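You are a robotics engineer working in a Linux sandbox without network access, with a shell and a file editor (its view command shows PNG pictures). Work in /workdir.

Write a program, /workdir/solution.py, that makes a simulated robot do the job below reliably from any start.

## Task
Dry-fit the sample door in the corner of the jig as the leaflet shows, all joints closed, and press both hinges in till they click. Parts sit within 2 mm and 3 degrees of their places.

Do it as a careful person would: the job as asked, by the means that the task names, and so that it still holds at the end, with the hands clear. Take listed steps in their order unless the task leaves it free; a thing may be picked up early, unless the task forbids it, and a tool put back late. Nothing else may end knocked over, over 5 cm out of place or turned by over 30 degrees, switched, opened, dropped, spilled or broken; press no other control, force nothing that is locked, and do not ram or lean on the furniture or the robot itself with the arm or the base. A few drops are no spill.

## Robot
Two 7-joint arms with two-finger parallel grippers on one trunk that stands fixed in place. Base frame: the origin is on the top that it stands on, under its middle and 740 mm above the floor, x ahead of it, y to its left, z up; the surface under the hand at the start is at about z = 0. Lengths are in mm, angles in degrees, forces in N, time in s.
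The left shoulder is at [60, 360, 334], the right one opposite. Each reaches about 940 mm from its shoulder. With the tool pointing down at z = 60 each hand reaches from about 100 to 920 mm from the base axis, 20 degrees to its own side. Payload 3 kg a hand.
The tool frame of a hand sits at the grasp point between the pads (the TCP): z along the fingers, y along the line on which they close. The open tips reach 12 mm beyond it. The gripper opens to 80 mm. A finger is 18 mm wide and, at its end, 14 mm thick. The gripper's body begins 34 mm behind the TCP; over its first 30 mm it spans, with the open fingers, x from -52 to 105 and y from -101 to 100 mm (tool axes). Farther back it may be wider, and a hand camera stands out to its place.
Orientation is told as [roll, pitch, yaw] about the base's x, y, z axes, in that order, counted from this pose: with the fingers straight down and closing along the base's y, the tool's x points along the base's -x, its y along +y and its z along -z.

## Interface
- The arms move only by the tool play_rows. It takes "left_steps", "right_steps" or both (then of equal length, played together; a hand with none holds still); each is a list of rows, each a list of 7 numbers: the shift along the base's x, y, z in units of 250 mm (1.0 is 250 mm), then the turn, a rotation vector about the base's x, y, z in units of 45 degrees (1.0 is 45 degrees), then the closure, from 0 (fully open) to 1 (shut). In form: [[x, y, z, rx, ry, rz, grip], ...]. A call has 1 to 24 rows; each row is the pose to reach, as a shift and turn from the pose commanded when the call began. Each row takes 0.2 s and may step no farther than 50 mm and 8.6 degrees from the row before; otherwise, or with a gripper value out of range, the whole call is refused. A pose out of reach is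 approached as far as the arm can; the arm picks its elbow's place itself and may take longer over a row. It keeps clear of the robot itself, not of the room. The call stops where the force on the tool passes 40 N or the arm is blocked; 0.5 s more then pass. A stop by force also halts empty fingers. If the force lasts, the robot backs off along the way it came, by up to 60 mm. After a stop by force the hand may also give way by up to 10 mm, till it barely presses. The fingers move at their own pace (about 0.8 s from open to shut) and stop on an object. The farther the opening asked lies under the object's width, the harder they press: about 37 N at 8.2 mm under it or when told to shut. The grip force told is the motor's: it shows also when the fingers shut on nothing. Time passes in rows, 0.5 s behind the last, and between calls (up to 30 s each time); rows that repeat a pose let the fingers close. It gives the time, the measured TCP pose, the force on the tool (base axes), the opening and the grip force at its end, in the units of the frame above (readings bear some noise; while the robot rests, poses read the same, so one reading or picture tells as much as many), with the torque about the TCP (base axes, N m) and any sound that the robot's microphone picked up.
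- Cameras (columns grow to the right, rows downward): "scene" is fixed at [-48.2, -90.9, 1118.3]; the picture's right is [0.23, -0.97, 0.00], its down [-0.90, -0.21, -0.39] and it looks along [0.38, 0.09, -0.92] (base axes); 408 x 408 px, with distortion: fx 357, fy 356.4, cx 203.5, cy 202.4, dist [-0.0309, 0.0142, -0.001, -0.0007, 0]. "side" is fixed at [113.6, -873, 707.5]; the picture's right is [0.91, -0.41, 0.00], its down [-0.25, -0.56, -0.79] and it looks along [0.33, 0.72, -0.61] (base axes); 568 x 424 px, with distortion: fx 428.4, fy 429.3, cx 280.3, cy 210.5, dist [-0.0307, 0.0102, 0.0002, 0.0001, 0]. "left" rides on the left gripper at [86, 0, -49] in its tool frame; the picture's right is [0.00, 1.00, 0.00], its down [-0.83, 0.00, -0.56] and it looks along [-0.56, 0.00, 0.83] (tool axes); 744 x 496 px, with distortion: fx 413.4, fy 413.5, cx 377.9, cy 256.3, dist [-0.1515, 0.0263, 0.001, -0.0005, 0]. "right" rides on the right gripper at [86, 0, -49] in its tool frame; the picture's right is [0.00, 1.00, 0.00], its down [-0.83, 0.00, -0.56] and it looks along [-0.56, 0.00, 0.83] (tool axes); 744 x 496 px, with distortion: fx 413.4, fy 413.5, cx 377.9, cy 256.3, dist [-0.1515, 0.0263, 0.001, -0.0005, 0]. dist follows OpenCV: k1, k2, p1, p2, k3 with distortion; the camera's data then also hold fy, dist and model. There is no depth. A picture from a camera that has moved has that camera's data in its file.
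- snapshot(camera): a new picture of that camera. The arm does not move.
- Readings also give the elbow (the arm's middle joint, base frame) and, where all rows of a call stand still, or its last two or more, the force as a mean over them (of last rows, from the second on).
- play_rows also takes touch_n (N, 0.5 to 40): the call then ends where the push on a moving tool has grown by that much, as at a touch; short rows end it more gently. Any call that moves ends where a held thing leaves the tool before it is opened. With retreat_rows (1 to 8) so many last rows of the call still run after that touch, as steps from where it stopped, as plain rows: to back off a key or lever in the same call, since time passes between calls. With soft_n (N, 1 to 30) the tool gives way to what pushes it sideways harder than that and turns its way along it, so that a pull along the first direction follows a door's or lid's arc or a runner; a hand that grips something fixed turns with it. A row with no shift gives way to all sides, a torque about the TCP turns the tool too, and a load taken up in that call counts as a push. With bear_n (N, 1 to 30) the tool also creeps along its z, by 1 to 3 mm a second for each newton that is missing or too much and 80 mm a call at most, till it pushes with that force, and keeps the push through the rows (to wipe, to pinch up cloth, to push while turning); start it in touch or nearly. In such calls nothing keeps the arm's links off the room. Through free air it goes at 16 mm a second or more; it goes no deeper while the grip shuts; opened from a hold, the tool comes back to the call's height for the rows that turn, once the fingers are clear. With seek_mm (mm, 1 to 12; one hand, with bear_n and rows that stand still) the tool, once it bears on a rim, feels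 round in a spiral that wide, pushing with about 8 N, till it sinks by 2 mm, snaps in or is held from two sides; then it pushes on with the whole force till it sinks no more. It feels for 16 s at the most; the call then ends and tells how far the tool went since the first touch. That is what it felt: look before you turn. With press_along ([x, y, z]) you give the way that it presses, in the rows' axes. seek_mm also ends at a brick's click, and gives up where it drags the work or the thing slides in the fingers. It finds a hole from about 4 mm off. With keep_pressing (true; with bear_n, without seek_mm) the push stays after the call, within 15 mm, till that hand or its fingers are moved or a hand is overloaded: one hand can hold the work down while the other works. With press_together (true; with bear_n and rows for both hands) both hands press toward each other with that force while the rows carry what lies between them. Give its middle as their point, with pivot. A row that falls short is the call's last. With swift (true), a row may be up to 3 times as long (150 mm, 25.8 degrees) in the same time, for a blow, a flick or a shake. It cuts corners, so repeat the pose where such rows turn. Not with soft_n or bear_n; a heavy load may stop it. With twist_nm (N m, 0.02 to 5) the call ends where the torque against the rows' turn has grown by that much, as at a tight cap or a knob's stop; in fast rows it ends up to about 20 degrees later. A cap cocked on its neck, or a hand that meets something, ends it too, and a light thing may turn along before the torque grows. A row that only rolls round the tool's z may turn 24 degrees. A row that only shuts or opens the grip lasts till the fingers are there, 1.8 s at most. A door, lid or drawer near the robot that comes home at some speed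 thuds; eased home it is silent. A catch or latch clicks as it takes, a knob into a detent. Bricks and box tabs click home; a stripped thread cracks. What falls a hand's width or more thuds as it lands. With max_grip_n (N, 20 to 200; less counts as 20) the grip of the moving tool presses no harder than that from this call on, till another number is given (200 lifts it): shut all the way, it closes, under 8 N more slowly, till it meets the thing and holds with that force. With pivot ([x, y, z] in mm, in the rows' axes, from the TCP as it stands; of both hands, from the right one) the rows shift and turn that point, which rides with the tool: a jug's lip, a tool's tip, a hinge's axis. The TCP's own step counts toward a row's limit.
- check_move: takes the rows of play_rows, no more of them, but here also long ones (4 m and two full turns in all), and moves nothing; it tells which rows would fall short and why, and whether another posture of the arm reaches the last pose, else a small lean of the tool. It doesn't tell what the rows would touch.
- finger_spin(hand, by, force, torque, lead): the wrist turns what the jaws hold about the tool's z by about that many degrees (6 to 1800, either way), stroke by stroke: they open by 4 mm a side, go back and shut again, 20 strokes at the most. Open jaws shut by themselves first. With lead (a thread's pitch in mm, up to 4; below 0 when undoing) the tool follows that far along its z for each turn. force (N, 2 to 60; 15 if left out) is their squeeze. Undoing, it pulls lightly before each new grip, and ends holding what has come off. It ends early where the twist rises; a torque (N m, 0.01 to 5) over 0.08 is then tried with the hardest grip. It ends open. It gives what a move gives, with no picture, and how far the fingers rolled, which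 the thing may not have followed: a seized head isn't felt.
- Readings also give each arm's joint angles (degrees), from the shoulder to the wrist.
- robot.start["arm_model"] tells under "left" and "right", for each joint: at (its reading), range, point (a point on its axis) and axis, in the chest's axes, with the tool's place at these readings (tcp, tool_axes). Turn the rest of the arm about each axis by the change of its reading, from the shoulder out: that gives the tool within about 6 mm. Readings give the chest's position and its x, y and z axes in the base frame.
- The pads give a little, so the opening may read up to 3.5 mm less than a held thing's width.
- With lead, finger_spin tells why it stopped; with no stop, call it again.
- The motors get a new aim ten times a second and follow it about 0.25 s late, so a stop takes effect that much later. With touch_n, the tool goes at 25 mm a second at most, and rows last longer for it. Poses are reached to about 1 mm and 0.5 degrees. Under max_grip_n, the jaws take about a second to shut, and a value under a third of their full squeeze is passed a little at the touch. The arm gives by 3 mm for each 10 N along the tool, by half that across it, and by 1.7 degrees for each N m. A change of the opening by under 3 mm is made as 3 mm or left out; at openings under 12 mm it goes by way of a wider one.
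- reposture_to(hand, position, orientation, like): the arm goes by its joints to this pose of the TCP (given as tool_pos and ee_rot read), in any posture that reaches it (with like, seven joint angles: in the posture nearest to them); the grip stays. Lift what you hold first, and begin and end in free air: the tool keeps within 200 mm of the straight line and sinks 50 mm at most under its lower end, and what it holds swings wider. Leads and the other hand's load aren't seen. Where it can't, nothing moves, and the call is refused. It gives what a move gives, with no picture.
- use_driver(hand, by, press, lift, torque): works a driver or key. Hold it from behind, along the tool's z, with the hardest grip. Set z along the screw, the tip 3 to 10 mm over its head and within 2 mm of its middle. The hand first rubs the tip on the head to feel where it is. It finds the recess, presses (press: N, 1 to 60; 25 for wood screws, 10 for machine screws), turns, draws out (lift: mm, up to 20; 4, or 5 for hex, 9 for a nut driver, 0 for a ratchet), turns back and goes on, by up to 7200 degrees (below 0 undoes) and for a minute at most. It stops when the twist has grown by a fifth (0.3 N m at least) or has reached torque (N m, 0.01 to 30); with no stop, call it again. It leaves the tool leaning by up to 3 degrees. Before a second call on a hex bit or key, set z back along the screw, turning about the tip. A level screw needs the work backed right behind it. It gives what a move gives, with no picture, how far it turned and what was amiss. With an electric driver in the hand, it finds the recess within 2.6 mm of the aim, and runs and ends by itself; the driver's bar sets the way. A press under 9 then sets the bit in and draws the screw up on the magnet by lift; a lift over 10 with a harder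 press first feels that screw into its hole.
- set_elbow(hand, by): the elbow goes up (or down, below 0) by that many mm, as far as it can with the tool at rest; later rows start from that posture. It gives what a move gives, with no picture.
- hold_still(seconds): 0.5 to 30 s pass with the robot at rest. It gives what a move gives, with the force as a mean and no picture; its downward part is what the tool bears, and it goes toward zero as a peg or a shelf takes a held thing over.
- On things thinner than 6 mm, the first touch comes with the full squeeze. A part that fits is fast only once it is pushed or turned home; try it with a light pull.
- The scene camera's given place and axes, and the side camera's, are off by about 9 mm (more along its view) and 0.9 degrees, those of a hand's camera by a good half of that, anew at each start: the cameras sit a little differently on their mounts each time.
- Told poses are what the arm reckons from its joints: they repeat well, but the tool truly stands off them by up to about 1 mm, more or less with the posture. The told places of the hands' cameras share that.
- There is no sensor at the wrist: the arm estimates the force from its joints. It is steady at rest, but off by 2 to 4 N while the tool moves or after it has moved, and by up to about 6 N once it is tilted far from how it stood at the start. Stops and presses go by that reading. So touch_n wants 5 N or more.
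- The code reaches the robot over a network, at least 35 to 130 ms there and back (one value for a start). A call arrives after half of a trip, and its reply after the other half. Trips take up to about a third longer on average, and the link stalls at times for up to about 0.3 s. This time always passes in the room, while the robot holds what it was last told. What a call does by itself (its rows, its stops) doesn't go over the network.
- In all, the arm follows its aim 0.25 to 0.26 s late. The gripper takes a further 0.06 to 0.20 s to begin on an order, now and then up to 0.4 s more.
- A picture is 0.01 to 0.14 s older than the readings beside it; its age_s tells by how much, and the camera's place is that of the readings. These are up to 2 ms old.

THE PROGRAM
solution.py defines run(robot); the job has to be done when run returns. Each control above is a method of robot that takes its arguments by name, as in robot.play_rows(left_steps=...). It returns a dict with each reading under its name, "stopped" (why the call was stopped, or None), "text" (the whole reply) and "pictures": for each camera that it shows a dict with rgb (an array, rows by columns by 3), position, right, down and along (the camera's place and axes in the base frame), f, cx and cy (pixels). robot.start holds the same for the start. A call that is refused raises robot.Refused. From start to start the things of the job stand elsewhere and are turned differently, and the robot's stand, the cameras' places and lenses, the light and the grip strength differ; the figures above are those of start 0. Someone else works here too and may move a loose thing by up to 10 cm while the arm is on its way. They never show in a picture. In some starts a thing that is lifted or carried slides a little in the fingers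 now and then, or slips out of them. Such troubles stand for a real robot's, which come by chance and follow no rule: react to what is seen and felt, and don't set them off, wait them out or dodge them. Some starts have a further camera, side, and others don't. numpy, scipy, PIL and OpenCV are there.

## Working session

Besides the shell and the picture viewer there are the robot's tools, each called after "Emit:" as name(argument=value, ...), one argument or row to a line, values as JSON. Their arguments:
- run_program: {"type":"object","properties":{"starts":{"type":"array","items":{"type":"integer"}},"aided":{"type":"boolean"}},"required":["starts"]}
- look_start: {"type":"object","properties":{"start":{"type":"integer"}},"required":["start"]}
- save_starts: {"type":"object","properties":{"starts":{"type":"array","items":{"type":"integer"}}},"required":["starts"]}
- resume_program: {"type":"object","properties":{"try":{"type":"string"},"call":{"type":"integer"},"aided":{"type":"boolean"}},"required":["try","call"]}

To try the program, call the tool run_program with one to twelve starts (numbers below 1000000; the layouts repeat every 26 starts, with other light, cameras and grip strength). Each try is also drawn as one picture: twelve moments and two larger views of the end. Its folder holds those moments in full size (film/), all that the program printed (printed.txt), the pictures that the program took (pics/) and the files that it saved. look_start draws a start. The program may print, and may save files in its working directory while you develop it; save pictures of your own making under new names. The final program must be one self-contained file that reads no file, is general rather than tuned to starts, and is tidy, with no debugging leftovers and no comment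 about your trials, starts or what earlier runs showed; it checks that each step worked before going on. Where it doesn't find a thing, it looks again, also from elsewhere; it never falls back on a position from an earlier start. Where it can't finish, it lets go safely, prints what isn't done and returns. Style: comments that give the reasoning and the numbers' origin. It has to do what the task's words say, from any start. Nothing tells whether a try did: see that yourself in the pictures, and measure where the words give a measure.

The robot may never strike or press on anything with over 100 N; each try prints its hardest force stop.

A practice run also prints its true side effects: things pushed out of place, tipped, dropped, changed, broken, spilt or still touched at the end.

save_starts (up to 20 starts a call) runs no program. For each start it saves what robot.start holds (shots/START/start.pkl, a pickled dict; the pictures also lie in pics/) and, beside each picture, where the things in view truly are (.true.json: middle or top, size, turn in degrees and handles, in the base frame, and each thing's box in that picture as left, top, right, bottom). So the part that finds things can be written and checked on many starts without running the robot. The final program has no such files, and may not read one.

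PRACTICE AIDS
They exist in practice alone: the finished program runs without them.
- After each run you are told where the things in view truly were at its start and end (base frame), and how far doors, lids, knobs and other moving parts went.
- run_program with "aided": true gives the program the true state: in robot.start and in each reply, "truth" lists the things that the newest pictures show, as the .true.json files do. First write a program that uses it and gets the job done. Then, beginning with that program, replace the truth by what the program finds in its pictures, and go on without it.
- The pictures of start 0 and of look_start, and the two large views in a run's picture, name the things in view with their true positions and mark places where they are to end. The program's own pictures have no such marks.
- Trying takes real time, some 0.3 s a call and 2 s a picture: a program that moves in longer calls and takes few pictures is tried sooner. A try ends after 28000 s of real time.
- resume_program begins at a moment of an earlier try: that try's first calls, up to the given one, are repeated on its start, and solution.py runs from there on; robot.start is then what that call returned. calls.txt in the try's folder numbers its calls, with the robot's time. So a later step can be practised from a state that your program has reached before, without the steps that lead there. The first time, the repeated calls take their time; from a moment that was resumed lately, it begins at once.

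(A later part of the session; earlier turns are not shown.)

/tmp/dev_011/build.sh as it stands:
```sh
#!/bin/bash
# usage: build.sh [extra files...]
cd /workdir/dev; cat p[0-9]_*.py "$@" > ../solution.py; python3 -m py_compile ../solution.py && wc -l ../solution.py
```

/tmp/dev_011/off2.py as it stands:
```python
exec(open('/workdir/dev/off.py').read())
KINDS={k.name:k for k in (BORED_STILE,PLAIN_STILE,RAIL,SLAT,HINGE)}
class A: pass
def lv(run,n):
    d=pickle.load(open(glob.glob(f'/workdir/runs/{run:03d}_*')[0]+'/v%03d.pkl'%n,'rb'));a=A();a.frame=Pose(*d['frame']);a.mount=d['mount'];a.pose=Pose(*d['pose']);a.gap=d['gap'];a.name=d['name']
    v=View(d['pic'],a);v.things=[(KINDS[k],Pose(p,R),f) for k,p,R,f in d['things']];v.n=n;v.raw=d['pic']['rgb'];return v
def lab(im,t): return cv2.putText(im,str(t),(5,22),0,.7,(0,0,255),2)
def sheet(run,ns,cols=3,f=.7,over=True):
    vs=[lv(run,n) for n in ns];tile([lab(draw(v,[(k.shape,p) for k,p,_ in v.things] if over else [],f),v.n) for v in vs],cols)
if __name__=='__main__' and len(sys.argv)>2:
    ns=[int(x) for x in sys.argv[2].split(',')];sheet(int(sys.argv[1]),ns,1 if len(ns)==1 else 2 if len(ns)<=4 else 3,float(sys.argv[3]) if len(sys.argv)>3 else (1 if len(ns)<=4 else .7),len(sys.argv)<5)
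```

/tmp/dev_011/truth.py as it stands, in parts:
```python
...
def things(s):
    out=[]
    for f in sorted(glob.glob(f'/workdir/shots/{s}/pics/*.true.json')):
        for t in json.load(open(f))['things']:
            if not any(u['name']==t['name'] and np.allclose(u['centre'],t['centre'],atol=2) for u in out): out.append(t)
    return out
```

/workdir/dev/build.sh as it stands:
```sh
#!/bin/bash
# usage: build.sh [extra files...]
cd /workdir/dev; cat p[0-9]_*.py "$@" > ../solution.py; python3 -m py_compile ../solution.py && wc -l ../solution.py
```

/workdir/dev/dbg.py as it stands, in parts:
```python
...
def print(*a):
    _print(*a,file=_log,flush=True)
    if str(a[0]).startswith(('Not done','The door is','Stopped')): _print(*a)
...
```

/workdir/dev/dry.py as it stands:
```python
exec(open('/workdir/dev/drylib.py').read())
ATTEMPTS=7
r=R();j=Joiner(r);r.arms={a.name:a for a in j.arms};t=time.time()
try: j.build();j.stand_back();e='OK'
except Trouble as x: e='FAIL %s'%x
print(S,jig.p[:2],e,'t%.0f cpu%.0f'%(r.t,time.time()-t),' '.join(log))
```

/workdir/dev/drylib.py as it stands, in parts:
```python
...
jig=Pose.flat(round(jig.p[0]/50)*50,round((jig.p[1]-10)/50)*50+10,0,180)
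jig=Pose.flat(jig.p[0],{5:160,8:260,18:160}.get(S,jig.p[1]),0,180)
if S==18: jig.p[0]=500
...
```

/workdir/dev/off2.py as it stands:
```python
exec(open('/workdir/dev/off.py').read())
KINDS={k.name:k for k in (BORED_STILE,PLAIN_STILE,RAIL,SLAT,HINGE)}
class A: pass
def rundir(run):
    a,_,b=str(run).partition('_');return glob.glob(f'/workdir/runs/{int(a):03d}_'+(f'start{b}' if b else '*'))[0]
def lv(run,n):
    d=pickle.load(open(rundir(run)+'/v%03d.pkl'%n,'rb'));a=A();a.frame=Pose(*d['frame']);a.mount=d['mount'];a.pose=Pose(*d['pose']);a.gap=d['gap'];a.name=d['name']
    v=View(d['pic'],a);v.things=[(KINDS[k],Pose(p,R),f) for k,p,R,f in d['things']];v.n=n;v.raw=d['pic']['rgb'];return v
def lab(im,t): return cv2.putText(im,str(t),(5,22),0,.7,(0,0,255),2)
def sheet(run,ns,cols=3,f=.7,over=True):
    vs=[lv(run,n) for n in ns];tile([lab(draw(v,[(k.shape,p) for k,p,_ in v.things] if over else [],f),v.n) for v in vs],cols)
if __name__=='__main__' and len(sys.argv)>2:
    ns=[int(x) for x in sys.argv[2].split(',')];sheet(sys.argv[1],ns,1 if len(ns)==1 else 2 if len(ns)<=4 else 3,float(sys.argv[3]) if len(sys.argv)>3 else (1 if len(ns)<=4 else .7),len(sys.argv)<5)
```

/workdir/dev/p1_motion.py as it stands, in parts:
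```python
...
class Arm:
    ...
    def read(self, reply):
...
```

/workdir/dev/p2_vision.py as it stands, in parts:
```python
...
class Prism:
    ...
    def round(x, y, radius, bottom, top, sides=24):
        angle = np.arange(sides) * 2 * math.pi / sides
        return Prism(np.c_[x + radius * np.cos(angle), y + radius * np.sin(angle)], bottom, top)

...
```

```bash
cd /workdir; cat /tmp/d23 | cut -c400-1200; cat dev/truth.py; python3 - <<'E'
exec(open('/workdir/dev/off2.py').read().split("if __name__")[0]) if False else None
import numpy as np
exec(open('/workdir/dev/truth.py').read())
for t in things(25): print(t['name'],np.round(t['centre']),round(t['yaw'],1))
E
ls shots/25 shots/25/pics
```

```text
ibrate:NONE <the right camera could not be calibrated> mov:l2 g2 sli:l1 mov:l3 g2(h101 t0 o52) sli:l3 mov:l4 g4 pus:l13 mov:l8 g3 pus:l15 mov:l10 g4 pus:l11 mov:l13 g4 pus:l13 mov:l8 g3 sli:l13 mov:l15 g3 sli:l28 sta:l7 g5 sta:l3 g6 pre:l3 g4 sta:l17 g7 sta:l3 g9(h158 t0 o0) pre:l5 g4
import json,glob,numpy as np
def things(s):
    out=[]
    for f in sorted(glob.glob(f'/workdir/shots/{s}/pics/*.true.json')):
        for t in json.load(open(f))['things']:
            if not any(u['name']==t['name'] and np.allclose(u['centre'],t['centre'],atol=2) for u in out): out.append(t)
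    return out
bored stile [373. 341.  10.] -3.0
door rail [261. 521.  10.] 180.0
door rail [569. 535.  10.] 3.0
plain stile [430. 432.  10.] 2.0
beaded slat [ 189. -264.   15.] -74.0
beaded slat [ 257. -247.   15.] -75.0
beaded slat [ 324. -227.   15.] -74.0
beaded slat [ 392. -210.   15.] -75.0
cup hinge [ 598. -342.    9.] 107.0
cup hinge [ 676. -203.    9.] -103.0
battery pack [ 930. -280.  297.] -130.0
leaflet [650. 111. 133.] -89.0
palm sander [ 957. -247.  221.] -130.0
shots/25:
pics
start.pkl

shots/25/pics:
000_left.json
000_left.png
000_left.true.json
000_right.json
000_right.png
000_right.true.json
000_scene.json
000_scene.png
000_scene.true.json
000_side.json
000_side.png
000_side.true.jsonTraceback (most recent call last):
  File "<stdin>", line 4, in <module>
KeyError: 'yaw'
```

Emit:
look_start(
  start=25,
)

```text
time: 0.0
left_tool_pos: [526.5, 318.5, 311.2]
left_ee_rot: [0.0, 0.0, 0.0]
left_ft_force: [0.0, 0.0, 0.0]
left_moment: [0.0, 0.0, 0.0]
left_finger_gap: 80.0
left_gripper_force: 0.0
left_joint angles: [0.4, -12.1, 4.6, 135.4, 1.1, 56.7, 4.3]
left_elbow: [73.9, 353.0, 660.0]
right_tool_pos: [615.2, -274.1, 271.3]
right_ee_rot: [0.0, 0.0, 0.0]
right_ft_force: [0.0, 0.0, 0.0]
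right_moment: [0.0, 0.0, 0.0]
right_finger_gap: 80.0
right_gripper_force: 0.0
right_joint angles: [6.0, 6.1, 2.8, 120.3, -0.3, 53.7, 9.0]
right_elbow: [173.9, -343.9, 639.9]
chest position: [0.1, -0.1, 334.1]
chest axes: [[1.0, 0.0004, 0.0], [-0.0004, 1.0, 0.0], [0.0, 0.0, 1.0]]
pictures: runs/029_start25/pics/000_scene.png, runs/029_start25/pics/000_right.png, runs/029_start25/pics/000_left.png, runs/029_start25/pics/000_side.png
```

View /workdir/runs/029_start25/pics/000_scene.png

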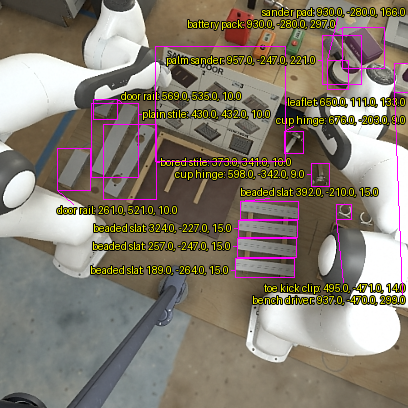

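View /workdir/runs/029_start25/pics/000_side.png

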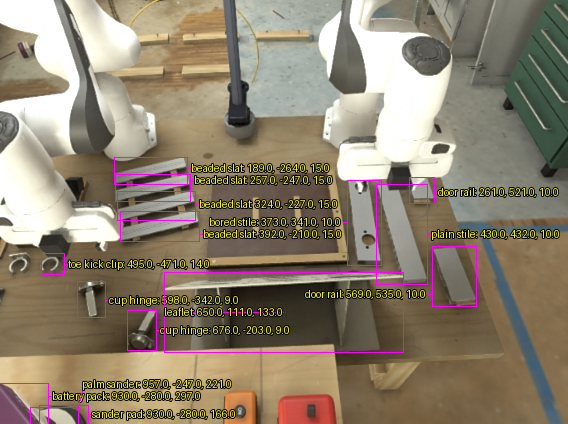

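```bash
cd /workdir; sed -i 's/{5:160,8:260,18:160}/{5:160,8:260,18:160,25:260}/' dev/drylib.py; OMP_NUM_THREADS=1 python3 dev/dry.py 25 | cut -c1-500; dev/build.sh dbg.py
```

```text
25 [500. 260.] OK t830 cpu65 cal:l14 mov:l8 g1 sli:l1 mov:l8 g2 sli:r1 mov:r2 g1 pus:r1 mov:l1 g1 pus:l2 mov:l7 g3 pus:r0 mov:l12 g4 pus:r0 mov:l10 g4 sli:l1 mov:l11 g6 sli:r1 sta:r2 g1 sta:r5 g5 pre:l3 g1 sta:r9 g2(h100 t0 o52) sta:l2 g5 pre:l1 g2
2031 ../solution.py
```

Emit:
run_program(
  starts=[128,129,130,131,132,133,134,135,136,137,138,139],
)

```text
start 128: the program ran to its end; ended at 998 s after 673 calls; force stops 0; side effects: none; picture: runs/030_start128/film.png
truly, at the start (base frame, mm): bored stile middle [361.0, 247.0, 10.0], turned 1.0 degrees; door rail middle [293.0, 412.0, 10.0], turned 2.0 degrees; door rail middle [477.0, 409.0, 10.0], turned -1.0 degrees; plain stile middle [382.0, 326.0, 10.0], turned 0.0 degrees; beaded slat middle [275.0, -354.0, 15.0], turned -94.0 degrees; beaded slat middle [345.0, -362.0, 15.0], turned -95.0 degrees; beaded slat middle [415.0, -365.0, 15.0], turned -94.0 degrees; beaded slat middle [485.0, -372.0, 15.0], turned -95.0 degrees; cup hinge middle [684.0, -300.0, 9.0], turned 47.0 degrees; cup hinge middle [622.0, -467.0, 9.0], turned -36.0 degrees; leaflet middle [645.0, -6.0, 133.0], turned -89.0 degrees; slat rest middle [380.0, -362.0, 6.0], turned -94.0 degrees; toe kick clip middle [495.0, -571.0, 14.0], turned -96.0 degrees; leg mount middle [387.0, -572.0, 28.0], turned 0.0 degrees; leg mount middle [273.0, -572.0, 28.0], turned 0.0 degrees; line laser middle [920.0, 35.0, 211.0], turned -90.0 degrees
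truly, at the end (base frame, mm): bored stile middle [472.0, 7.0, 22.0], turned -90.0 degrees; door rail middle [372.0, -116.0, 22.0], turned -180.0 degrees; door rail middle [372.0, 131.0, 22.0], turned 0.0 degrees; plain stile middle [272.0, 7.0, 22.0], turned 90.0 degrees; beaded slat middle [312.0, 8.0, 21.0], turned 90.0 degrees; beaded slat middle [353.0, 8.0, 21.0], turned -90.0 degrees; beaded slat middle [393.0, 7.0, 21.0], turned -90.0 degrees; beaded slat middle [433.0, 7.0, 21.0], turned -90.0 degrees; cup hinge middle [479.0, -83.0, 61.0], turned -90.0 degrees; cup hinge middle [479.0, 97.0, 61.0], turned -90.0 degrees; leg mount middle [273.0, -572.0, 28.0], turned 0.0 degrees; leg mount middle [387.0, -572.0, 28.0], turned 0.0 degrees; leg mount middle [273.0, -652.0, 28.0], turned 0.0 degrees; leg mount middle [387.0, -652.0, 28.0], turned 0.0 degrees; drilled board middle [330.0, -612.0, 10.0], turned -90.0 degrees; toe kick clip middle [495.0, -571.0, 14.0], turned -96.0 degrees
truly, parts that move: palm sander switch turns from 0 (shut) to 50 (open) degrees: -0 at the start, -0 to -0 on the way, -0 at the end; moisture meter power button slides from 0 (shut) to 3 (open) mm: -0 at the start, -0 to -0 on the way, -0 at the end; laser measure read button slides from 0 (shut) to 3 (open) mm: -0 at the start, -0 to -0 on the way, -0 at the end; sander pad turns from 0 (shut) to 360 (open) degrees: -0 at the start, -0 to -0 on the way, -0 at the end
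The door is closed and both hinges have clicked in.

start 129: the program ran to its end; ended at 1037 s after 668 calls; force stops 0; side effects: none; picture: runs/030_start129/film.png
truly, at the start (base frame, mm): bored stile middle [373.0, 340.0, 10.0], turned -3.0 degrees; door rail middle [262.0, 521.0, 10.0], turned 180.0 degrees; door rail middle [570.0, 535.0, 10.0], turned 3.0 degrees; plain stile middle [430.0, 432.0, 10.0], turned 2.0 degrees; beaded slat middle [188.0, -264.0, 15.0], turned -74.0 degrees; beaded slat middle [256.0, -247.0, 15.0], turned -75.0 degrees; beaded slat middle [323.0, -227.0, 15.0], turned -74.0 degrees; beaded slat middle [392.0, -210.0, 15.0], turned -75.0 degrees; cup hinge middle [598.0, -343.0, 9.0], turned 107.0 degrees; cup hinge middle [676.0, -203.0, 9.0], turned -103.0 degrees; leaflet middle [650.0, 111.0, 133.0], turned -89.0 degrees; line laser switch middle [915.0, 140.0, 273.0], turned to -0.0 degrees (shut 0.0, open 50.0); palm sander switch middle [898.0, -318.0, 223.0], turned to -0.0 degrees (shut 0.0, open 50.0); line laser middle [920.0, 135.0, 211.0], turned -90.0 degrees; moisture meter power button middle [895.0, 30.0, 191.0], slid to -0.0 (shut 0.0, open 3.0); palm sander middle [957.0, -247.0, 221.0], turned -130.0 degrees
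truly, at the end (base frame, mm): bored stile middle [472.0, 106.0, 22.0], turned -90.0 degrees; door rail middle [372.0, -16.0, 22.0], turned 180.0 degrees; door rail middle [372.0, 231.0, 22.0], turned 0.0 degrees; plain stile middle [272.0, 107.0, 22.0], turned 90.0 degrees; beaded slat middle [313.0, 107.0, 21.0], turned 90.0 degrees; beaded slat middle [353.0, 108.0, 21.0], turned 90.0 degrees; beaded slat middle [393.0, 107.0, 21.0], turned -90.0 degrees; beaded slat middle [433.0, 107.0, 21.0], turned -90.0 degrees; cup hinge middle [479.0, 196.0, 61.0], turned -90.0 degrees; cup hinge middle [479.0, 16.0, 61.0], turned -90.0 degrees; leg mount middle [387.0, -552.0, 28.0], turned 0.0 degrees; leg mount middle [273.0, -552.0, 28.0], turned 0.0 degrees; leg mount middle [387.0, -472.0, 28.0], turned 0.0 degrees; leg mount middle [273.0, -472.0, 28.0], turned 0.0 degrees; drilled board middle [330.0, -512.0, 10.0], turned -90.0 degrees; toe kick clip middle [495.0, -553.0, 14.0], turned -82.0 degrees
truly, parts that move: line laser switch turns from 0 (shut) to 50 (open) degrees: -0 at the start, -0 to -0 on the way, -0 at the end; palm sander switch turns from 0 (shut) to 50 (open) degrees: -0 at the start, -0 to -0 on the way, -0 at the end; moisture meter power button slides from 0 (shut) to 3 (open) mm: -0 at the start, -0 to -0 on the way, -0 at the end; sander pad turns from 0 (shut) to 360 (open) degrees: -0 at the start, -0 to -0 on the way, -0 at the end
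The door is closed and both hinges have clicked in.

start 130: the program ran to its end; ended at 956 s after 657 calls; force stops 0; side effects: none; picture: runs/030_start130/film.png
truly, at the start (base frame, mm): bored stile middle [335.0, 184.0, 10.0], turned -1.0 degrees; door rail middle [240.0, 395.0, 10.0], turned -6.0 degrees; door rail middle [460.0, 381.0, 10.0], turned 0.0 degrees; plain stile middle [380.0, 302.0, 10.0], turned 0.0 degrees; beaded slat middle [265.0, -380.0, 15.0], turned -92.0 degrees; beaded slat middle [335.0, -385.0, 15.0], turned -93.0 degrees; beaded slat middle [405.0, -386.0, 15.0], turned -92.0 degrees; beaded slat middle [475.0, -391.0, 15.0], turned -93.0 degrees; cup hinge middle [623.0, -335.0, 9.0], turned -67.0 degrees; cup hinge middle [601.0, -446.0, 9.0], turned 142.0 degrees; leaflet middle [642.0, -50.0, 133.0], turned -90.0 degrees; line laser middle [920.0, -15.0, 211.0], turned -90.0 degrees; moisture meter power button middle [895.0, -120.0, 191.0], slid to -0.0 (shut 0.0, open 3.0); slat rest middle [370.0, -384.0, 6.0], turned -93.0 degrees; moisture meter middle [926.0, -120.0, 174.0], turned 0.0 degrees; laser measure read button middle [960.0, -220.0, 189.0], slid to -0.0 (shut 0.0, open 3.0)
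truly, at the end (base frame, mm): bored stile middle [472.0, -43.0, 22.0], turned -90.0 degrees; door rail middle [372.0, -167.0, 22.0], turned -180.0 degrees; door rail middle [372.0, 81.0, 22.0], turned 0.0 degrees; plain stile middle [272.0, -43.0, 22.0], turned 90.0 degrees; beaded slat middle [312.0, -43.0, 21.0], turned 91.0 degrees; beaded slat middle [353.0, -42.0, 21.0], turned -90.0 degrees; beaded slat middle [393.0, -43.0, 21.0], turned 91.0 degrees; beaded slat middle [433.0, -43.0, 21.0], turned -89.0 degrees; cup hinge middle [479.0, -133.0, 61.0], turned -90.0 degrees; cup hinge middle [479.0, 47.0, 61.0], turned -90.0 degrees; leg mount middle [273.0, -622.0, 28.0], turned 0.0 degrees; leg mount middle [387.0, -622.0, 28.0], turned 0.0 degrees; leg mount middle [273.0, -702.0, 28.0], turned 0.0 degrees; leg mount middle [387.0, -702.0, 28.0], turned 0.0 degrees; drilled board middle [330.0, -662.0, 10.0], turned -90.0 degrees; toe kick clip middle [495.0, -621.0, 14.0], turned -96.0 degrees
truly, parts that move: moisture meter power button slides from 0 (shut) to 3 (open) mm: -0 at the start, -0 to -0 on the way, -0 at the end; laser measure read button slides from 0 (shut) to 3 (open) mm: -0 at the start, -0 to -0 on the way, -0 at the end; palm sander switch turns from 0 (shut) to 50 (open) degrees: -0 at the start, -0 to -0 on the way, -0 at the end; sander pad turns from 0 (shut) to 360 (open) degrees: -0 at the start, -0 to -0 on the way, -0 at the end
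The door is closed and both hinges have clicked in.

start 131: the program ran to its end; ended at 1122 s after 743 calls; force stops 1, the hardest at 40 N; side effects: none; picture: runs/030_start131/film.png
truly, at the start (base frame, mm): bored stile middle [265.0, 252.0, 10.0], turned 7.0 degrees; door rail middle [310.0, 450.0, 10.0], turned 2.0 degrees; door rail middle [548.0, 436.0, 10.0], turned -7.0 degrees; plain stile middle [346.0, 347.0, 10.0], turned -1.0 degrees; beaded slat middle [216.0, -302.0, 15.0], turned -114.0 degrees; beaded slat middle [279.0, -333.0, 15.0], turned -115.0 degrees; beaded slat middle [343.0, -360.0, 15.0], turned -114.0 degrees; beaded slat middle [406.0, -391.0, 15.0], turned -115.0 degrees; cup hinge middle [556.0, -323.0, 9.0], turned 32.0 degrees; cup hinge middle [563.0, -476.0, 9.0], turned 108.0 degrees; leaflet middle [641.0, -24.0, 133.0], turned -93.0 degrees; palm sander switch middle [898.0, -418.0, 223.0], turned to -0.0 degrees (shut 0.0, open 50.0); palm sander middle [957.0, -347.0, 221.0], turned -130.0 degrees; line laser switch middle [915.0, 40.0, 273.0], turned to -0.0 degrees (shut 0.0, open 50.0); moisture meter power button middle [895.0, -70.0, 191.0], slid to -0.0 (shut 0.0, open 3.0); sander pad middle [930.0, -380.0, 166.0], turned to -0.0 degrees (shut 0.0, open 360.0)
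truly, at the end (base frame, mm): bored stile middle [472.0, 6.0, 22.0], turned -90.0 degrees; door rail middle [372.0, -117.0, 22.0], turned 180.0 degrees; door rail middle [372.0, 131.0, 22.0], turned 0.0 degrees; plain stile middle [272.0, 7.0, 22.0], turned 90.0 degrees; beaded slat middle [312.0, 6.0, 21.0], turned 90.0 degrees; beaded slat middle [352.0, 7.0, 21.0], turned 90.0 degrees; beaded slat middle [393.0, 8.0, 21.0], turned -89.0 degrees; beaded slat middle [433.0, 8.0, 21.0], turned -89.0 degrees; cup hinge middle [479.0, -84.0, 61.0], turned -90.0 degrees; cup hinge middle [479.0, 96.0, 61.0], turned -90.0 degrees; leg mount middle [387.0, -572.0, 28.0], turned 0.0 degrees; leg mount middle [273.0, -572.0, 28.0], turned 0.0 degrees; leg mount middle [387.0, -652.0, 28.0], turned 0.0 degrees; leg mount middle [273.0, -652.0, 28.0], turned 0.0 degrees; drilled board middle [330.0, -612.0, 10.0], turned -90.0 degrees; toe kick clip middle [495.0, -571.0, 14.0], turned -96.0 degrees
truly, parts that move: palm sander switch turns from 0 (shut) to 50 (open) degrees: -0 at the start, -0 to -0 on the way, -0 at the end; line laser switch turns from 0 (shut) to 50 (open) degrees: -0 at the start, -0 to -0 on the way, -0 at the end; moisture meter power button slides from 0 (shut) to 3 (open) mm: -0 at the start, -0 to -0 on the way, -0 at the end; sander pad turns from 0 (shut) to 360 (open) degrees: -0 at the start, -0 to -0 on the way, -0 at the end; laser measure read button slides from 0 (shut) to 3 (open) mm: -0 at the start, -0 to -0 on the way, -0 at the end
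The door is closed and both hinges have clicked in.

start 132: the program ran to its end; ended at 1076 s after 711 calls; force stops 0; side effects: none; picture: runs/030_start132/film.png
truly, at the start (base frame, mm): bored stile middle [360.0, 254.0, 10.0], turned -7.0 degrees; door rail middle [287.0, 431.0, 10.0], turned 3.0 degrees; door rail middle [564.0, 408.0, 10.0], turned 108.0 degrees; plain stile middle [332.0, 346.0, 10.0], turned -1.0 degrees; beaded slat middle [273.0, -328.0, 15.0], turned -88.0 degrees; beaded slat middle [343.0, -328.0, 15.0], turned -89.0 degrees; beaded slat middle [412.0, -324.0, 15.0], turned -88.0 degrees; beaded slat middle [482.0, -323.0, 15.0], turned -89.0 degrees; cup hinge middle [632.0, -293.0, 9.0], turned -148.0 degrees; cup hinge middle [643.0, -467.0, 9.0], turned 57.0 degrees; leaflet middle [654.0, 3.0, 133.0], turned -90.0 degrees; slat rest middle [377.0, -325.0, 6.0], turned -88.0 degrees; toe kick clip middle [495.0, -571.0, 14.0], turned -96.0 degrees; leg mount middle [387.0, -572.0, 28.0], turned 0.0 degrees; line laser switch middle [915.0, 40.0, 273.0], turned to -0.0 degrees (shut 0.0, open 50.0); line laser middle [920.0, 35.0, 211.0], turned -90.0 degrees
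truly, at the end (base frame, mm): bored stile middle [472.0, 7.0, 22.0], turned -90.0 degrees; door rail middle [373.0, -117.0, 22.0], turned -180.0 degrees; door rail middle [372.0, 131.0, 22.0], turned 0.0 degrees; plain stile middle [272.0, 7.0, 22.0], turned 90.0 degrees; beaded slat middle [313.0, 7.0, 21.0], turned 90.0 degrees; beaded slat middle [353.0, 8.0, 21.0], turned -90.0 degrees; beaded slat middle [393.0, 8.0, 21.0], turned -90.0 degrees; beaded slat middle [433.0, 7.0, 21.0], turned -90.0 degrees; cup hinge middle [479.0, -83.0, 61.0], turned -90.0 degrees; cup hinge middle [479.0, 97.0, 61.0], turned -90.0 degrees; leg mount middle [387.0, -572.0, 28.0], turned 0.0 degrees; leg mount middle [273.0, -572.0, 28.0], turned 0.0 degrees; leg mount middle [387.0, -652.0, 28.0], turned 0.0 degrees; leg mount middle [273.0, -652.0, 28.0], turned 0.0 degrees; drilled board middle [330.0, -612.0, 10.0], turned -90.0 degrees; toe kick clip middle [495.0, -571.0, 14.0], turned -96.0 degrees
truly, parts that move: line laser switch turns from 0 (shut) to 50 (open) degrees: -0 at the start, -0 to -0 on the way, -0 at the end; palm sander switch turns from 0 (shut) to 50 (open) degrees: -0 at the start, -0 to -0 on the way, -0 at the end; moisture meter power button slides from 0 (shut) to 3 (open) mm: -0 at the start, -0 to -0 on the way, -0 at the end; laser measure read button slides from 0 (shut) to 3 (open) mm: -0 at the start, -0 to -0 on the way, -0 at the end; sander pad turns from 0 (shut) to 360 (open) degrees: -0 at the start, -0 to -0 on the way, -0 at the end
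The door is closed and both hinges have clicked in.

start 133: the program ran to its end; ended at 725 s after 470 calls; force stops 0; side effects: none; picture: runs/030_start133/film.png
truly, at the start (base frame, mm): bored stile middle [356.0, 350.0, 10.0], turned -1.0 degrees; door rail middle [286.0, 544.0, 10.0], turned 4.0 degrees; door rail middle [498.0, 540.0, 10.0], turned -2.0 degrees; plain stile middle [367.0, 447.0, 10.0], turned -3.0 degrees; beaded slat middle [198.0, -204.0, 15.0], turned -106.0 degrees; beaded slat middle [265.0, -225.0, 15.0], turned -107.0 degrees; beaded slat middle [333.0, -243.0, 15.0], turned -106.0 degrees; beaded slat middle [399.0, -264.0, 15.0], turned -107.0 degrees; cup hinge middle [514.0, -256.0, 9.0], turned -44.0 degrees; cup hinge middle [687.0, -136.0, 9.0], turned -104.0 degrees; leaflet middle [642.0, 150.0, 133.0], turned -90.0 degrees; palm sander switch middle [898.0, -318.0, 223.0], turned to -0.0 degrees (shut 0.0, open 50.0); battery pack middle [930.0, -280.0, 297.0], turned -130.0 degrees; palm sander middle [957.0, -247.0, 221.0], turned -130.0 degrees; sander pad middle [930.0, -280.0, 166.0], turned to -0.0 degrees (shut 0.0, open 360.0); line laser switch middle [915.0, 140.0, 273.0], turned to -0.0 degrees (shut 0.0, open 50.0)
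truly, at the end (base frame, mm): bored stile middle [472.0, 107.0, 22.0], turned -90.0 degrees; door rail middle [286.0, 544.0, 10.0], turned 4.0 degrees; door rail middle [372.0, 231.0, 22.0], turned 0.0 degrees; plain stile middle [367.0, 447.0, 10.0], turned -3.0 degrees; beaded slat middle [198.0, -204.0, 15.0], turned -106.0 degrees; beaded slat middle [266.0, -227.0, 15.0], turned -107.0 degrees; beaded slat middle [340.0, -174.0, 15.0], turned -104.0 degrees; beaded slat middle [433.0, 106.0, 21.0], turned -90.0 degrees; cup hinge middle [514.0, -256.0, 9.0], turned -44.0 degrees; cup hinge middle [687.0, -136.0, 9.0], turned -104.0 degrees; leg mount middle [387.0, -552.0, 28.0], turned 0.0 degrees; leg mount middle [273.0, -552.0, 28.0], turned 0.0 degrees; leg mount middle [387.0, -472.0, 28.0], turned 0.0 degrees; leg mount middle [273.0, -472.0, 28.0], turned 0.0 degrees; drilled board middle [330.0, -512.0, 10.0], turned -90.0 degrees; toe kick clip middle [495.0, -553.0, 14.0], turned -82.0 degrees
truly, parts that move: palm sander switch turns from 0 (shut) to 50 (open) degrees: -0 at the start, -0 to -0 on the way, -0 at the end; sander pad turns from 0 (shut) to 360 (open) degrees: -0 at the start, -0 to -0 on the way, -0 at the end; line laser switch turns from 0 (shut) to 50 (open) degrees: -0 at the start, -0 to -0 on the way, -0 at the end; moisture meter power button slides from 0 (shut) to 3 (open) mm: -0 at the start, -0 to -0 on the way, -0 at the end
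Stopped: the fingers met something on their way down.
Not done: slat 2, slat 3, slat 4, second rail, plain stile, first hinge, second hinge, a last look that shows all joints closed

start 134: the program ran to its end; ended at 957 s after 654 calls; force stops 0; side effects: none; picture: runs/030_start134/film.png
truly, at the start (base frame, mm): bored stile middle [332.0, 349.0, 10.0], turned 4.0 degrees; door rail middle [146.0, 525.0, 10.0], turned 21.0 degrees; door rail middle [492.0, 548.0, 10.0], turned 3.0 degrees; plain stile middle [404.0, 439.0, 10.0], turned -1.0 degrees; beaded slat middle [198.0, -263.0, 15.0], turned -73.0 degrees; beaded slat middle [266.0, -245.0, 15.0], turned -74.0 degrees; beaded slat middle [332.0, -223.0, 15.0], turned -73.0 degrees; beaded slat middle [400.0, -205.0, 15.0], turned -74.0 degrees; cup hinge middle [508.0, -368.0, 9.0], turned -75.0 degrees; cup hinge middle [579.0, -193.0, 9.0], turned -65.0 degrees; leaflet middle [647.0, 95.0, 133.0], turned -90.0 degrees; palm sander switch middle [899.0, -317.0, 223.0], turned to -0.0 degrees (shut 0.0, open 50.0); battery pack middle [930.0, -280.0, 297.0], turned -130.0 degrees; toe kick clip middle [495.0, -471.0, 14.0], turned -96.0 degrees; palm sander middle [957.0, -247.0, 221.0], turned -130.0 degrees; sander pad middle [930.0, -280.0, 166.0], turned to -0.0 degrees (shut 0.0, open 360.0)
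truly, at the end (base frame, mm): bored stile middle [472.0, 107.0, 22.0], turned -90.0 degrees; door rail middle [372.0, -17.0, 22.0], turned -180.0 degrees; door rail middle [372.0, 231.0, 22.0], turned 0.0 degrees; plain stile middle [272.0, 107.0, 22.0], turned 90.0 degrees; beaded slat middle [312.0, 106.0, 21.0], turned 90.0 degrees; beaded slat middle [352.0, 106.0, 21.0], turned -89.0 degrees; beaded slat middle [393.0, 107.0, 21.0], turned -90.0 degrees; beaded slat middle [433.0, 106.0, 21.0], turned -90.0 degrees; cup hinge middle [479.0, 197.0, 61.0], turned -91.0 degrees; cup hinge middle [479.0, 17.0, 61.0], turned -90.0 degrees; leg mount middle [273.0, -552.0, 28.0], turned 0.0 degrees; leg mount middle [387.0, -552.0, 28.0], turned 0.0 degrees; leg mount middle [273.0, -472.0, 28.0], turned 0.0 degrees; leg mount middle [387.0, -472.0, 28.0], turned 0.0 degrees; drilled board middle [330.0, -512.0, 10.0], turned -90.0 degrees; toe kick clip middle [495.0, -552.0, 14.0], turned -82.0 degrees
truly, parts that move: palm sander switch turns from 0 (shut) to 50 (open) degrees: -0 at the start, -0 to -0 on the way, -0 at the end; sander pad turns from 0 (shut) to 360 (open) degrees: -0 at the start, -0 to -0 on the way, -0 at the end; line laser switch turns from 0 (shut) to 50 (open) degrees: -0 at the start, -0 to -0 on the way, -0 at the end; moisture meter power button slides from 0 (shut) to 3 (open) mm: -0 at the start, -0 to -0 on the way, -0 at the end
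The door is closed and both hinges have clicked in.

start 135: the program ran to its end; ended at 1072 s after 668 calls; force stops 0; side effects: none; picture: runs/030_start135/film.png
truly, at the start (base frame, mm): bored stile middle [363.0, 244.0, 10.0], turned -4.0 degrees; door rail middle [302.0, 441.0, 10.0], turned -5.0 degrees; door rail middle [534.0, 429.0, 10.0], turned 0.0 degrees; plain stile middle [395.0, 341.0, 10.0], turned -5.0 degrees; beaded slat middle [268.0, -346.0, 15.0], turned -98.0 degrees; beaded slat middle [337.0, -358.0, 15.0], turned -99.0 degrees; beaded slat middle [407.0, -366.0, 15.0], turned -98.0 degrees; beaded slat middle [476.0, -378.0, 15.0], turned -99.0 degrees; cup hinge middle [594.0, -414.0, 9.0], turned -54.0 degrees; cup hinge middle [628.0, -285.0, 9.0], turned 151.0 degrees; leaflet middle [642.0, -11.0, 133.0], turned -91.0 degrees; slat rest middle [372.0, -361.0, 6.0], turned -98.0 degrees; line laser switch middle [915.0, 40.0, 273.0], turned to -0.0 degrees (shut 0.0, open 50.0); leg mount middle [387.0, -572.0, 28.0], turned 0.0 degrees; toe kick clip middle [495.0, -571.0, 14.0], turned -96.0 degrees; line laser middle [920.0, 35.0, 211.0], turned -90.0 degrees
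truly, at the end (base frame, mm): bored stile middle [472.0, 7.0, 22.0], turned -90.0 degrees; door rail middle [372.0, -117.0, 22.0], turned -180.0 degrees; door rail middle [372.0, 131.0, 22.0], turned 0.0 degrees; plain stile middle [272.0, 7.0, 22.0], turned 90.0 degrees; beaded slat middle [313.0, 7.0, 21.0], turned 90.0 degrees; beaded slat middle [353.0, 8.0, 21.0], turned -90.0 degrees; beaded slat middle [393.0, 7.0, 21.0], turned -90.0 degrees; beaded slat middle [433.0, 8.0, 21.0], turned -90.0 degrees; cup hinge middle [479.0, 97.0, 61.0], turned -90.0 degrees; cup hinge middle [479.0, -83.0, 61.0], turned -90.0 degrees; leg mount middle [273.0, -572.0, 28.0], turned 0.0 degrees; leg mount middle [387.0, -572.0, 28.0], turned 0.0 degrees; leg mount middle [273.0, -652.0, 28.0], turned 0.0 degrees; leg mount middle [387.0, -652.0, 28.0], turned 0.0 degrees; drilled board middle [330.0, -612.0, 10.0], turned -90.0 degrees; toe kick clip middle [495.0, -571.0, 14.0], turned -96.0 degrees
truly, parts that move: line laser switch turns from 0 (shut) to 50 (open) degrees: -0 at the start, -0 to -0 on the way, -0 at the end; moisture meter power button slides from 0 (shut) to 3 (open) mm: -0 at the start, -0 to -0 on the way, -0 at the end; palm sander switch turns from 0 (shut) to 50 (open) degrees: -0 at the start, -0 to -0 on the way, -0 at the end; laser measure read button slides from 0 (shut) to 3 (open) mm: -0 at the start, -0 to -0 on the way, -0 at the end; sander pad turns from 0 (shut) to 360 (open) degrees: -0 at the start, -0 to -0 on the way, -0 at the end
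The door is closed and both hinges have clicked in.

start 136: the program ran to its end; ended at 947 s after 634 calls; force stops 0; side effects: none; picture: runs/030_start136/film.png
truly, at the start (base frame, mm): bored stile middle [383.0, 346.0, 10.0], turned 0.0 degrees; door rail middle [303.0, 554.0, 10.0], turned 0.0 degrees; door rail middle [552.0, 469.0, 10.0], turned -5.0 degrees; plain stile middle [300.0, 449.0, 10.0], turned 2.0 degrees; beaded slat middle [229.0, -258.0, 15.0], turned -90.0 degrees; beaded slat middle [299.0, -261.0, 15.0], turned -92.0 degrees; beaded slat middle [369.0, -261.0, 15.0], turned -90.0 degrees; beaded slat middle [439.0, -264.0, 15.0], turned -92.0 degrees; cup hinge middle [534.0, -327.0, 9.0], turned -136.0 degrees; cup hinge middle [645.0, -206.0, 9.0], turned 31.0 degrees; battery pack middle [930.0, -280.0, 297.0], turned -130.0 degrees; palm sander switch middle [898.0, -318.0, 223.0], turned to -0.0 degrees (shut 0.0, open 50.0); leaflet middle [654.0, 103.0, 133.0], turned -90.0 degrees; palm sander middle [957.0, -247.0, 221.0], turned -130.0 degrees; sander pad middle [930.0, -280.0, 166.0], turned to -0.0 degrees (shut 0.0, open 360.0); moisture meter power button middle [895.0, 30.0, 191.0], slid to -0.0 (shut 0.0, open 3.0)
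truly, at the end (base frame, mm): bored stile middle [472.0, 107.0, 22.0], turned -90.0 degrees; door rail middle [372.0, -17.0, 22.0], turned 180.0 degrees; door rail middle [372.0, 231.0, 22.0], turned 0.0 degrees; plain stile middle [272.0, 106.0, 22.0], turned 90.0 degrees; beaded slat middle [312.0, 107.0, 21.0], turned 90.0 degrees; beaded slat middle [352.0, 108.0, 21.0], turned -90.0 degrees; beaded slat middle [392.0, 107.0, 21.0], turned -90.0 degrees; beaded slat middle [432.0, 107.0, 21.0], turned -90.0 degrees; cup hinge middle [479.0, 197.0, 61.0], turned -90.0 degrees; cup hinge middle [479.0, 17.0, 61.0], turned -90.0 degrees; leg mount middle [387.0, -552.0, 28.0], turned 0.0 degrees; leg mount middle [273.0, -552.0, 28.0], turned 0.0 degrees; leg mount middle [387.0, -472.0, 28.0], turned 0.0 degrees; leg mount middle [273.0, -472.0, 28.0], turned 0.0 degrees; drilled board middle [330.0, -512.0, 10.0], turned -90.0 degrees; toe kick clip middle [495.0, -553.0, 14.0], turned -82.0 degrees
truly, parts that move: palm sander switch turns from 0 (shut) to 50 (open) degrees: -0 at the start, -0 to -0 on the way, -0 at the end; sander pad turns from 0 (shut) to 360 (open) degrees: -0 at the start, -0 to -0 on the way, -0 at the end; moisture meter power button slides from 0 (shut) to 3 (open) mm: -0 at the start, -0 to -0 on the way, -0 at the end; laser measure read button slides from 0 (shut) to 3 (open) mm: -0 at the start, -0 to -0 on the way, -0 at the end; line laser switch turns from 0 (shut) to 50 (open) degrees: -0 at the start, -0 to -0 on the way, -0 at the end
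The door is closed and both hinges have clicked in.

start 137: the program ran to its end; ended at 999 s after 657 calls; force stops 0; side effects: none; picture: runs/030_start137/film.png
truly, at the start (base frame, mm): bored stile middle [344.0, 334.0, 10.0], turned 1.0 degrees; door rail middle [304.0, 532.0, 10.0], turned -11.0 degrees; door rail middle [507.0, 540.0, 10.0], turned -7.0 degrees; plain stile middle [456.0, 439.0, 10.0], turned 2.0 degrees; beaded slat middle [151.0, -222.0, 15.0], turned -85.0 degrees; beaded slat middle [221.0, -218.0, 15.0], turned -86.0 degrees; beaded slat middle [291.0, -210.0, 15.0], turned -85.0 degrees; beaded slat middle [361.0, -206.0, 15.0], turned -86.0 degrees; cup hinge middle [609.0, -187.0, 9.0], turned -53.0 degrees; cup hinge middle [463.0, -221.0, 9.0], turned -43.0 degrees; leaflet middle [648.0, 121.0, 133.0], turned -90.0 degrees; moisture meter power button middle [895.0, 30.0, 191.0], slid to -0.0 (shut 0.0, open 3.0); moisture meter middle [926.0, 30.0, 174.0], turned 0.0 degrees; battery pack middle [930.0, -280.0, 297.0], turned -130.0 degrees; line laser switch middle [915.0, 140.0, 273.0], turned to -0.0 degrees (shut 0.0, open 50.0); palm sander switch middle [899.0, -317.0, 223.0], turned to -0.0 degrees (shut 0.0, open 50.0)
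truly, at the end (base frame, mm): bored stile middle [472.0, 107.0, 22.0], turned -90.0 degrees; door rail middle [372.0, -17.0, 22.0], turned 180.0 degrees; door rail middle [372.0, 231.0, 22.0], turned 0.0 degrees; plain stile middle [272.0, 107.0, 22.0], turned 90.0 degrees; beaded slat middle [313.0, 107.0, 21.0], turned 90.0 degrees; beaded slat middle [353.0, 108.0, 21.0], turned 90.0 degrees; beaded slat middle [393.0, 107.0, 21.0], turned -90.0 degrees; beaded slat middle [433.0, 107.0, 21.0], turned -90.0 degrees; cup hinge middle [479.0, 17.0, 61.0], turned -90.0 degrees; cup hinge middle [479.0, 197.0, 61.0], turned -90.0 degrees; leg mount middle [387.0, -552.0, 28.0], turned 0.0 degrees; leg mount middle [273.0, -552.0, 28.0], turned 0.0 degrees; leg mount middle [387.0, -472.0, 28.0], turned 0.0 degrees; leg mount middle [273.0, -472.0, 28.0], turned 0.0 degrees; drilled board middle [330.0, -512.0, 10.0], turned -90.0 degrees; toe kick clip middle [495.0, -552.0, 14.0], turned -82.0 degrees
truly, parts that move: moisture meter power button slides from 0 (shut) to 3 (open) mm: -0 at the start, -0 to -0 on the way, -0 at the end; line laser switch turns from 0 (shut) to 50 (open) degrees: -0 at the start, -0 to -0 on the way, -0 at the end; palm sander switch turns from 0 (shut) to 50 (open) degrees: -0 at the start, -0 to -0 on the way, -0 at the end; sander pad turns from 0 (shut) to 360 (open) degrees: -0 at the start, -0 to -0 on the way, -0 at the end; laser measure read button slides from 0 (shut) to 3 (open) mm: -0 at the start, -0 to -0 on the way, -0 at the end
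The door is closed and both hinges have clicked in.

start 138: the program ran to its end; ended at 990 s after 688 calls; force stops 0; side effects: none; picture: runs/030_start138/film.png
truly, at the start (base frame, mm): bored stile middle [370.0, 356.0, 10.0], turned 3.0 degrees; door rail middle [227.0, 545.0, 10.0], turned -175.0 degrees; door rail middle [455.0, 522.0, 10.0], turned 0.0 degrees; plain stile middle [377.0, 438.0, 10.0], turned -1.0 degrees; beaded slat middle [216.0, -297.0, 15.0], turned -63.0 degrees; beaded slat middle [279.0, -267.0, 15.0], turned -64.0 degrees; beaded slat middle [341.0, -234.0, 15.0], turned -63.0 degrees; beaded slat middle [404.0, -204.0, 15.0], turned -64.0 degrees; cup hinge middle [670.0, -181.0, 9.0], turned -119.0 degrees; cup hinge middle [619.0, -309.0, 9.0], turned 40.0 degrees; leaflet middle [654.0, 103.0, 133.0], turned -90.0 degrees; slat rest middle [310.0, -249.0, 6.0], turned -63.0 degrees; line laser switch middle [915.0, 140.0, 273.0], turned to -0.0 degrees (shut 0.0, open 50.0); line laser middle [920.0, 135.0, 211.0], turned -90.0 degrees; toe kick clip middle [495.0, -471.0, 14.0], turned -96.0 degrees; palm sander switch middle [898.0, -318.0, 223.0], turned to -0.0 degrees (shut 0.0, open 50.0)
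truly, at the end (base frame, mm): bored stile middle [472.0, 106.0, 22.0], turned -90.0 degrees; door rail middle [372.0, -17.0, 22.0], turned -180.0 degrees; door rail middle [372.0, 231.0, 22.0], turned 0.0 degrees; plain stile middle [272.0, 107.0, 22.0], turned 90.0 degrees; beaded slat middle [313.0, 106.0, 21.0], turned 90.0 degrees; beaded slat middle [354.0, 108.0, 21.0], turned -90.0 degrees; beaded slat middle [394.0, 108.0, 21.0], turned -90.0 degrees; beaded slat middle [434.0, 107.0, 21.0], turned -90.0 degrees; cup hinge middle [479.0, 16.0, 61.0], turned -90.0 degrees; cup hinge middle [479.0, 196.0, 61.0], turned -90.0 degrees; leg mount middle [387.0, -552.0, 28.0], turned 0.0 degrees; leg mount middle [273.0, -552.0, 28.0], turned 0.0 degrees; leg mount middle [387.0, -472.0, 28.0], turned 0.0 degrees; leg mount middle [273.0, -472.0, 28.0], turned 0.0 degrees; drilled board middle [330.0, -512.0, 10.0], turned -90.0 degrees; toe kick clip middle [495.0, -553.0, 14.0], turned -82.0 degrees
truly, parts that move: line laser switch turns from 0 (shut) to 50 (open) degrees: -0 at the start, -0 to -0 on the way, -0 at the end; palm sander switch turns from 0 (shut) to 50 (open) degrees: -0 at the start, -0 to -0 on the way, -0 at the end; sander pad turns from 0 (shut) to 360 (open) degrees: -0 at the start, -0 to -0 on the way, -0 at the end; moisture meter power button slides from 0 (shut) to 3 (open) mm: -0 at the start, -0 to -0 on the way, -0 at the end; laser measure read button slides from 0 (shut) to 3 (open) mm: -0 at the start, -0 to -0 on the way, -0 at the end
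The door is closed and both hinges have clicked in.

start 139: the program ran to its end; ended at 985 s after 659 calls; force stops 0; side effects: none; picture: runs/030_start139/film.png
truly, at the start (base frame, mm): bored stile middle [310.0, 357.0, 10.0], turned 0.0 degrees; door rail middle [193.0, 535.0, 10.0], turned 0.0 degrees; door rail middle [558.0, 482.0, 10.0], turned 108.0 degrees; plain stile middle [300.0, 435.0, 10.0], turned 2.0 degrees; beaded slat middle [151.0, -209.0, 15.0], turned -96.0 degrees; beaded slat middle [220.0, -219.0, 15.0], turned -97.0 degrees; beaded slat middle [290.0, -225.0, 15.0], turned -96.0 degrees; beaded slat middle [359.0, -235.0, 15.0], turned -97.0 degrees; cup hinge middle [528.0, -205.0, 9.0], turned 149.0 degrees; cup hinge middle [552.0, -338.0, 9.0], turned 158.0 degrees; leaflet middle [604.0, 103.0, 133.0], turned -90.0 degrees; moisture meter power button middle [845.0, 30.0, 191.0], slid to -0.0 (shut 0.0, open 3.0); battery pack middle [880.0, -280.0, 297.0], turned -130.0 degrees; palm sander switch middle [848.0, -318.0, 223.0], turned to -0.0 degrees (shut 0.0, open 50.0); palm sander middle [907.0, -247.0, 221.0], turned -130.0 degrees; moisture meter middle [876.0, 30.0, 174.0], turned 0.0 degrees
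truly, at the end (base frame, mm): bored stile middle [422.0, 107.0, 22.0], turned -90.0 degrees; door rail middle [322.0, -16.0, 22.0], turned 180.0 degrees; door rail middle [322.0, 231.0, 22.0], turned 0.0 degrees; plain stile middle [222.0, 106.0, 22.0], turned 90.0 degrees; beaded slat middle [262.0, 108.0, 21.0], turned 90.0 degrees; beaded slat middle [303.0, 108.0, 21.0], turned 90.0 degrees; beaded slat middle [343.0, 108.0, 21.0], turned -90.0 degrees; beaded slat middle [383.0, 108.0, 21.0], turned -90.0 degrees; cup hinge middle [429.0, 17.0, 61.0], turned -90.0 degrees; cup hinge middle [429.0, 197.0, 61.0], turned -90.0 degrees; leg mount middle [337.0, -552.0, 28.0], turned 0.0 degrees; leg mount middle [223.0, -552.0, 28.0], turned 0.0 degrees; leg mount middle [337.0, -472.0, 28.0], turned 0.0 degrees; drilled board middle [280.0, -512.0, 10.0], turned -90.0 degrees; toe kick clip middle [445.0, -553.0, 14.0], turned -82.0 degrees; leg mount middle [223.0, -472.0, 28.0], turned 0.0 degrees
truly, parts that move: moisture meter power button slides from 0 (shut) to 3 (open) mm: -0 at the start, -0 to -0 on the way, -0 at the end; palm sander switch turns from 0 (shut) to 50 (open) degrees: -0 at the start, -0 to -0 on the way, -0 at the end; line laser switch turns from 0 (shut) to 50 (open) degrees: -0 at the start, -0 to -0 on the way, -0 at the end; laser measure read button slides from 0 (shut) to 3 (open) mm: -0 at the start, -0 to -0 on the way, -0 at the end; sander pad turns from 0 (shut) to 360 (open) degrees: -0 at the start, -0 to -0 on the way, -0 at the end
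The door is closed and both hinges have clicked in.
```

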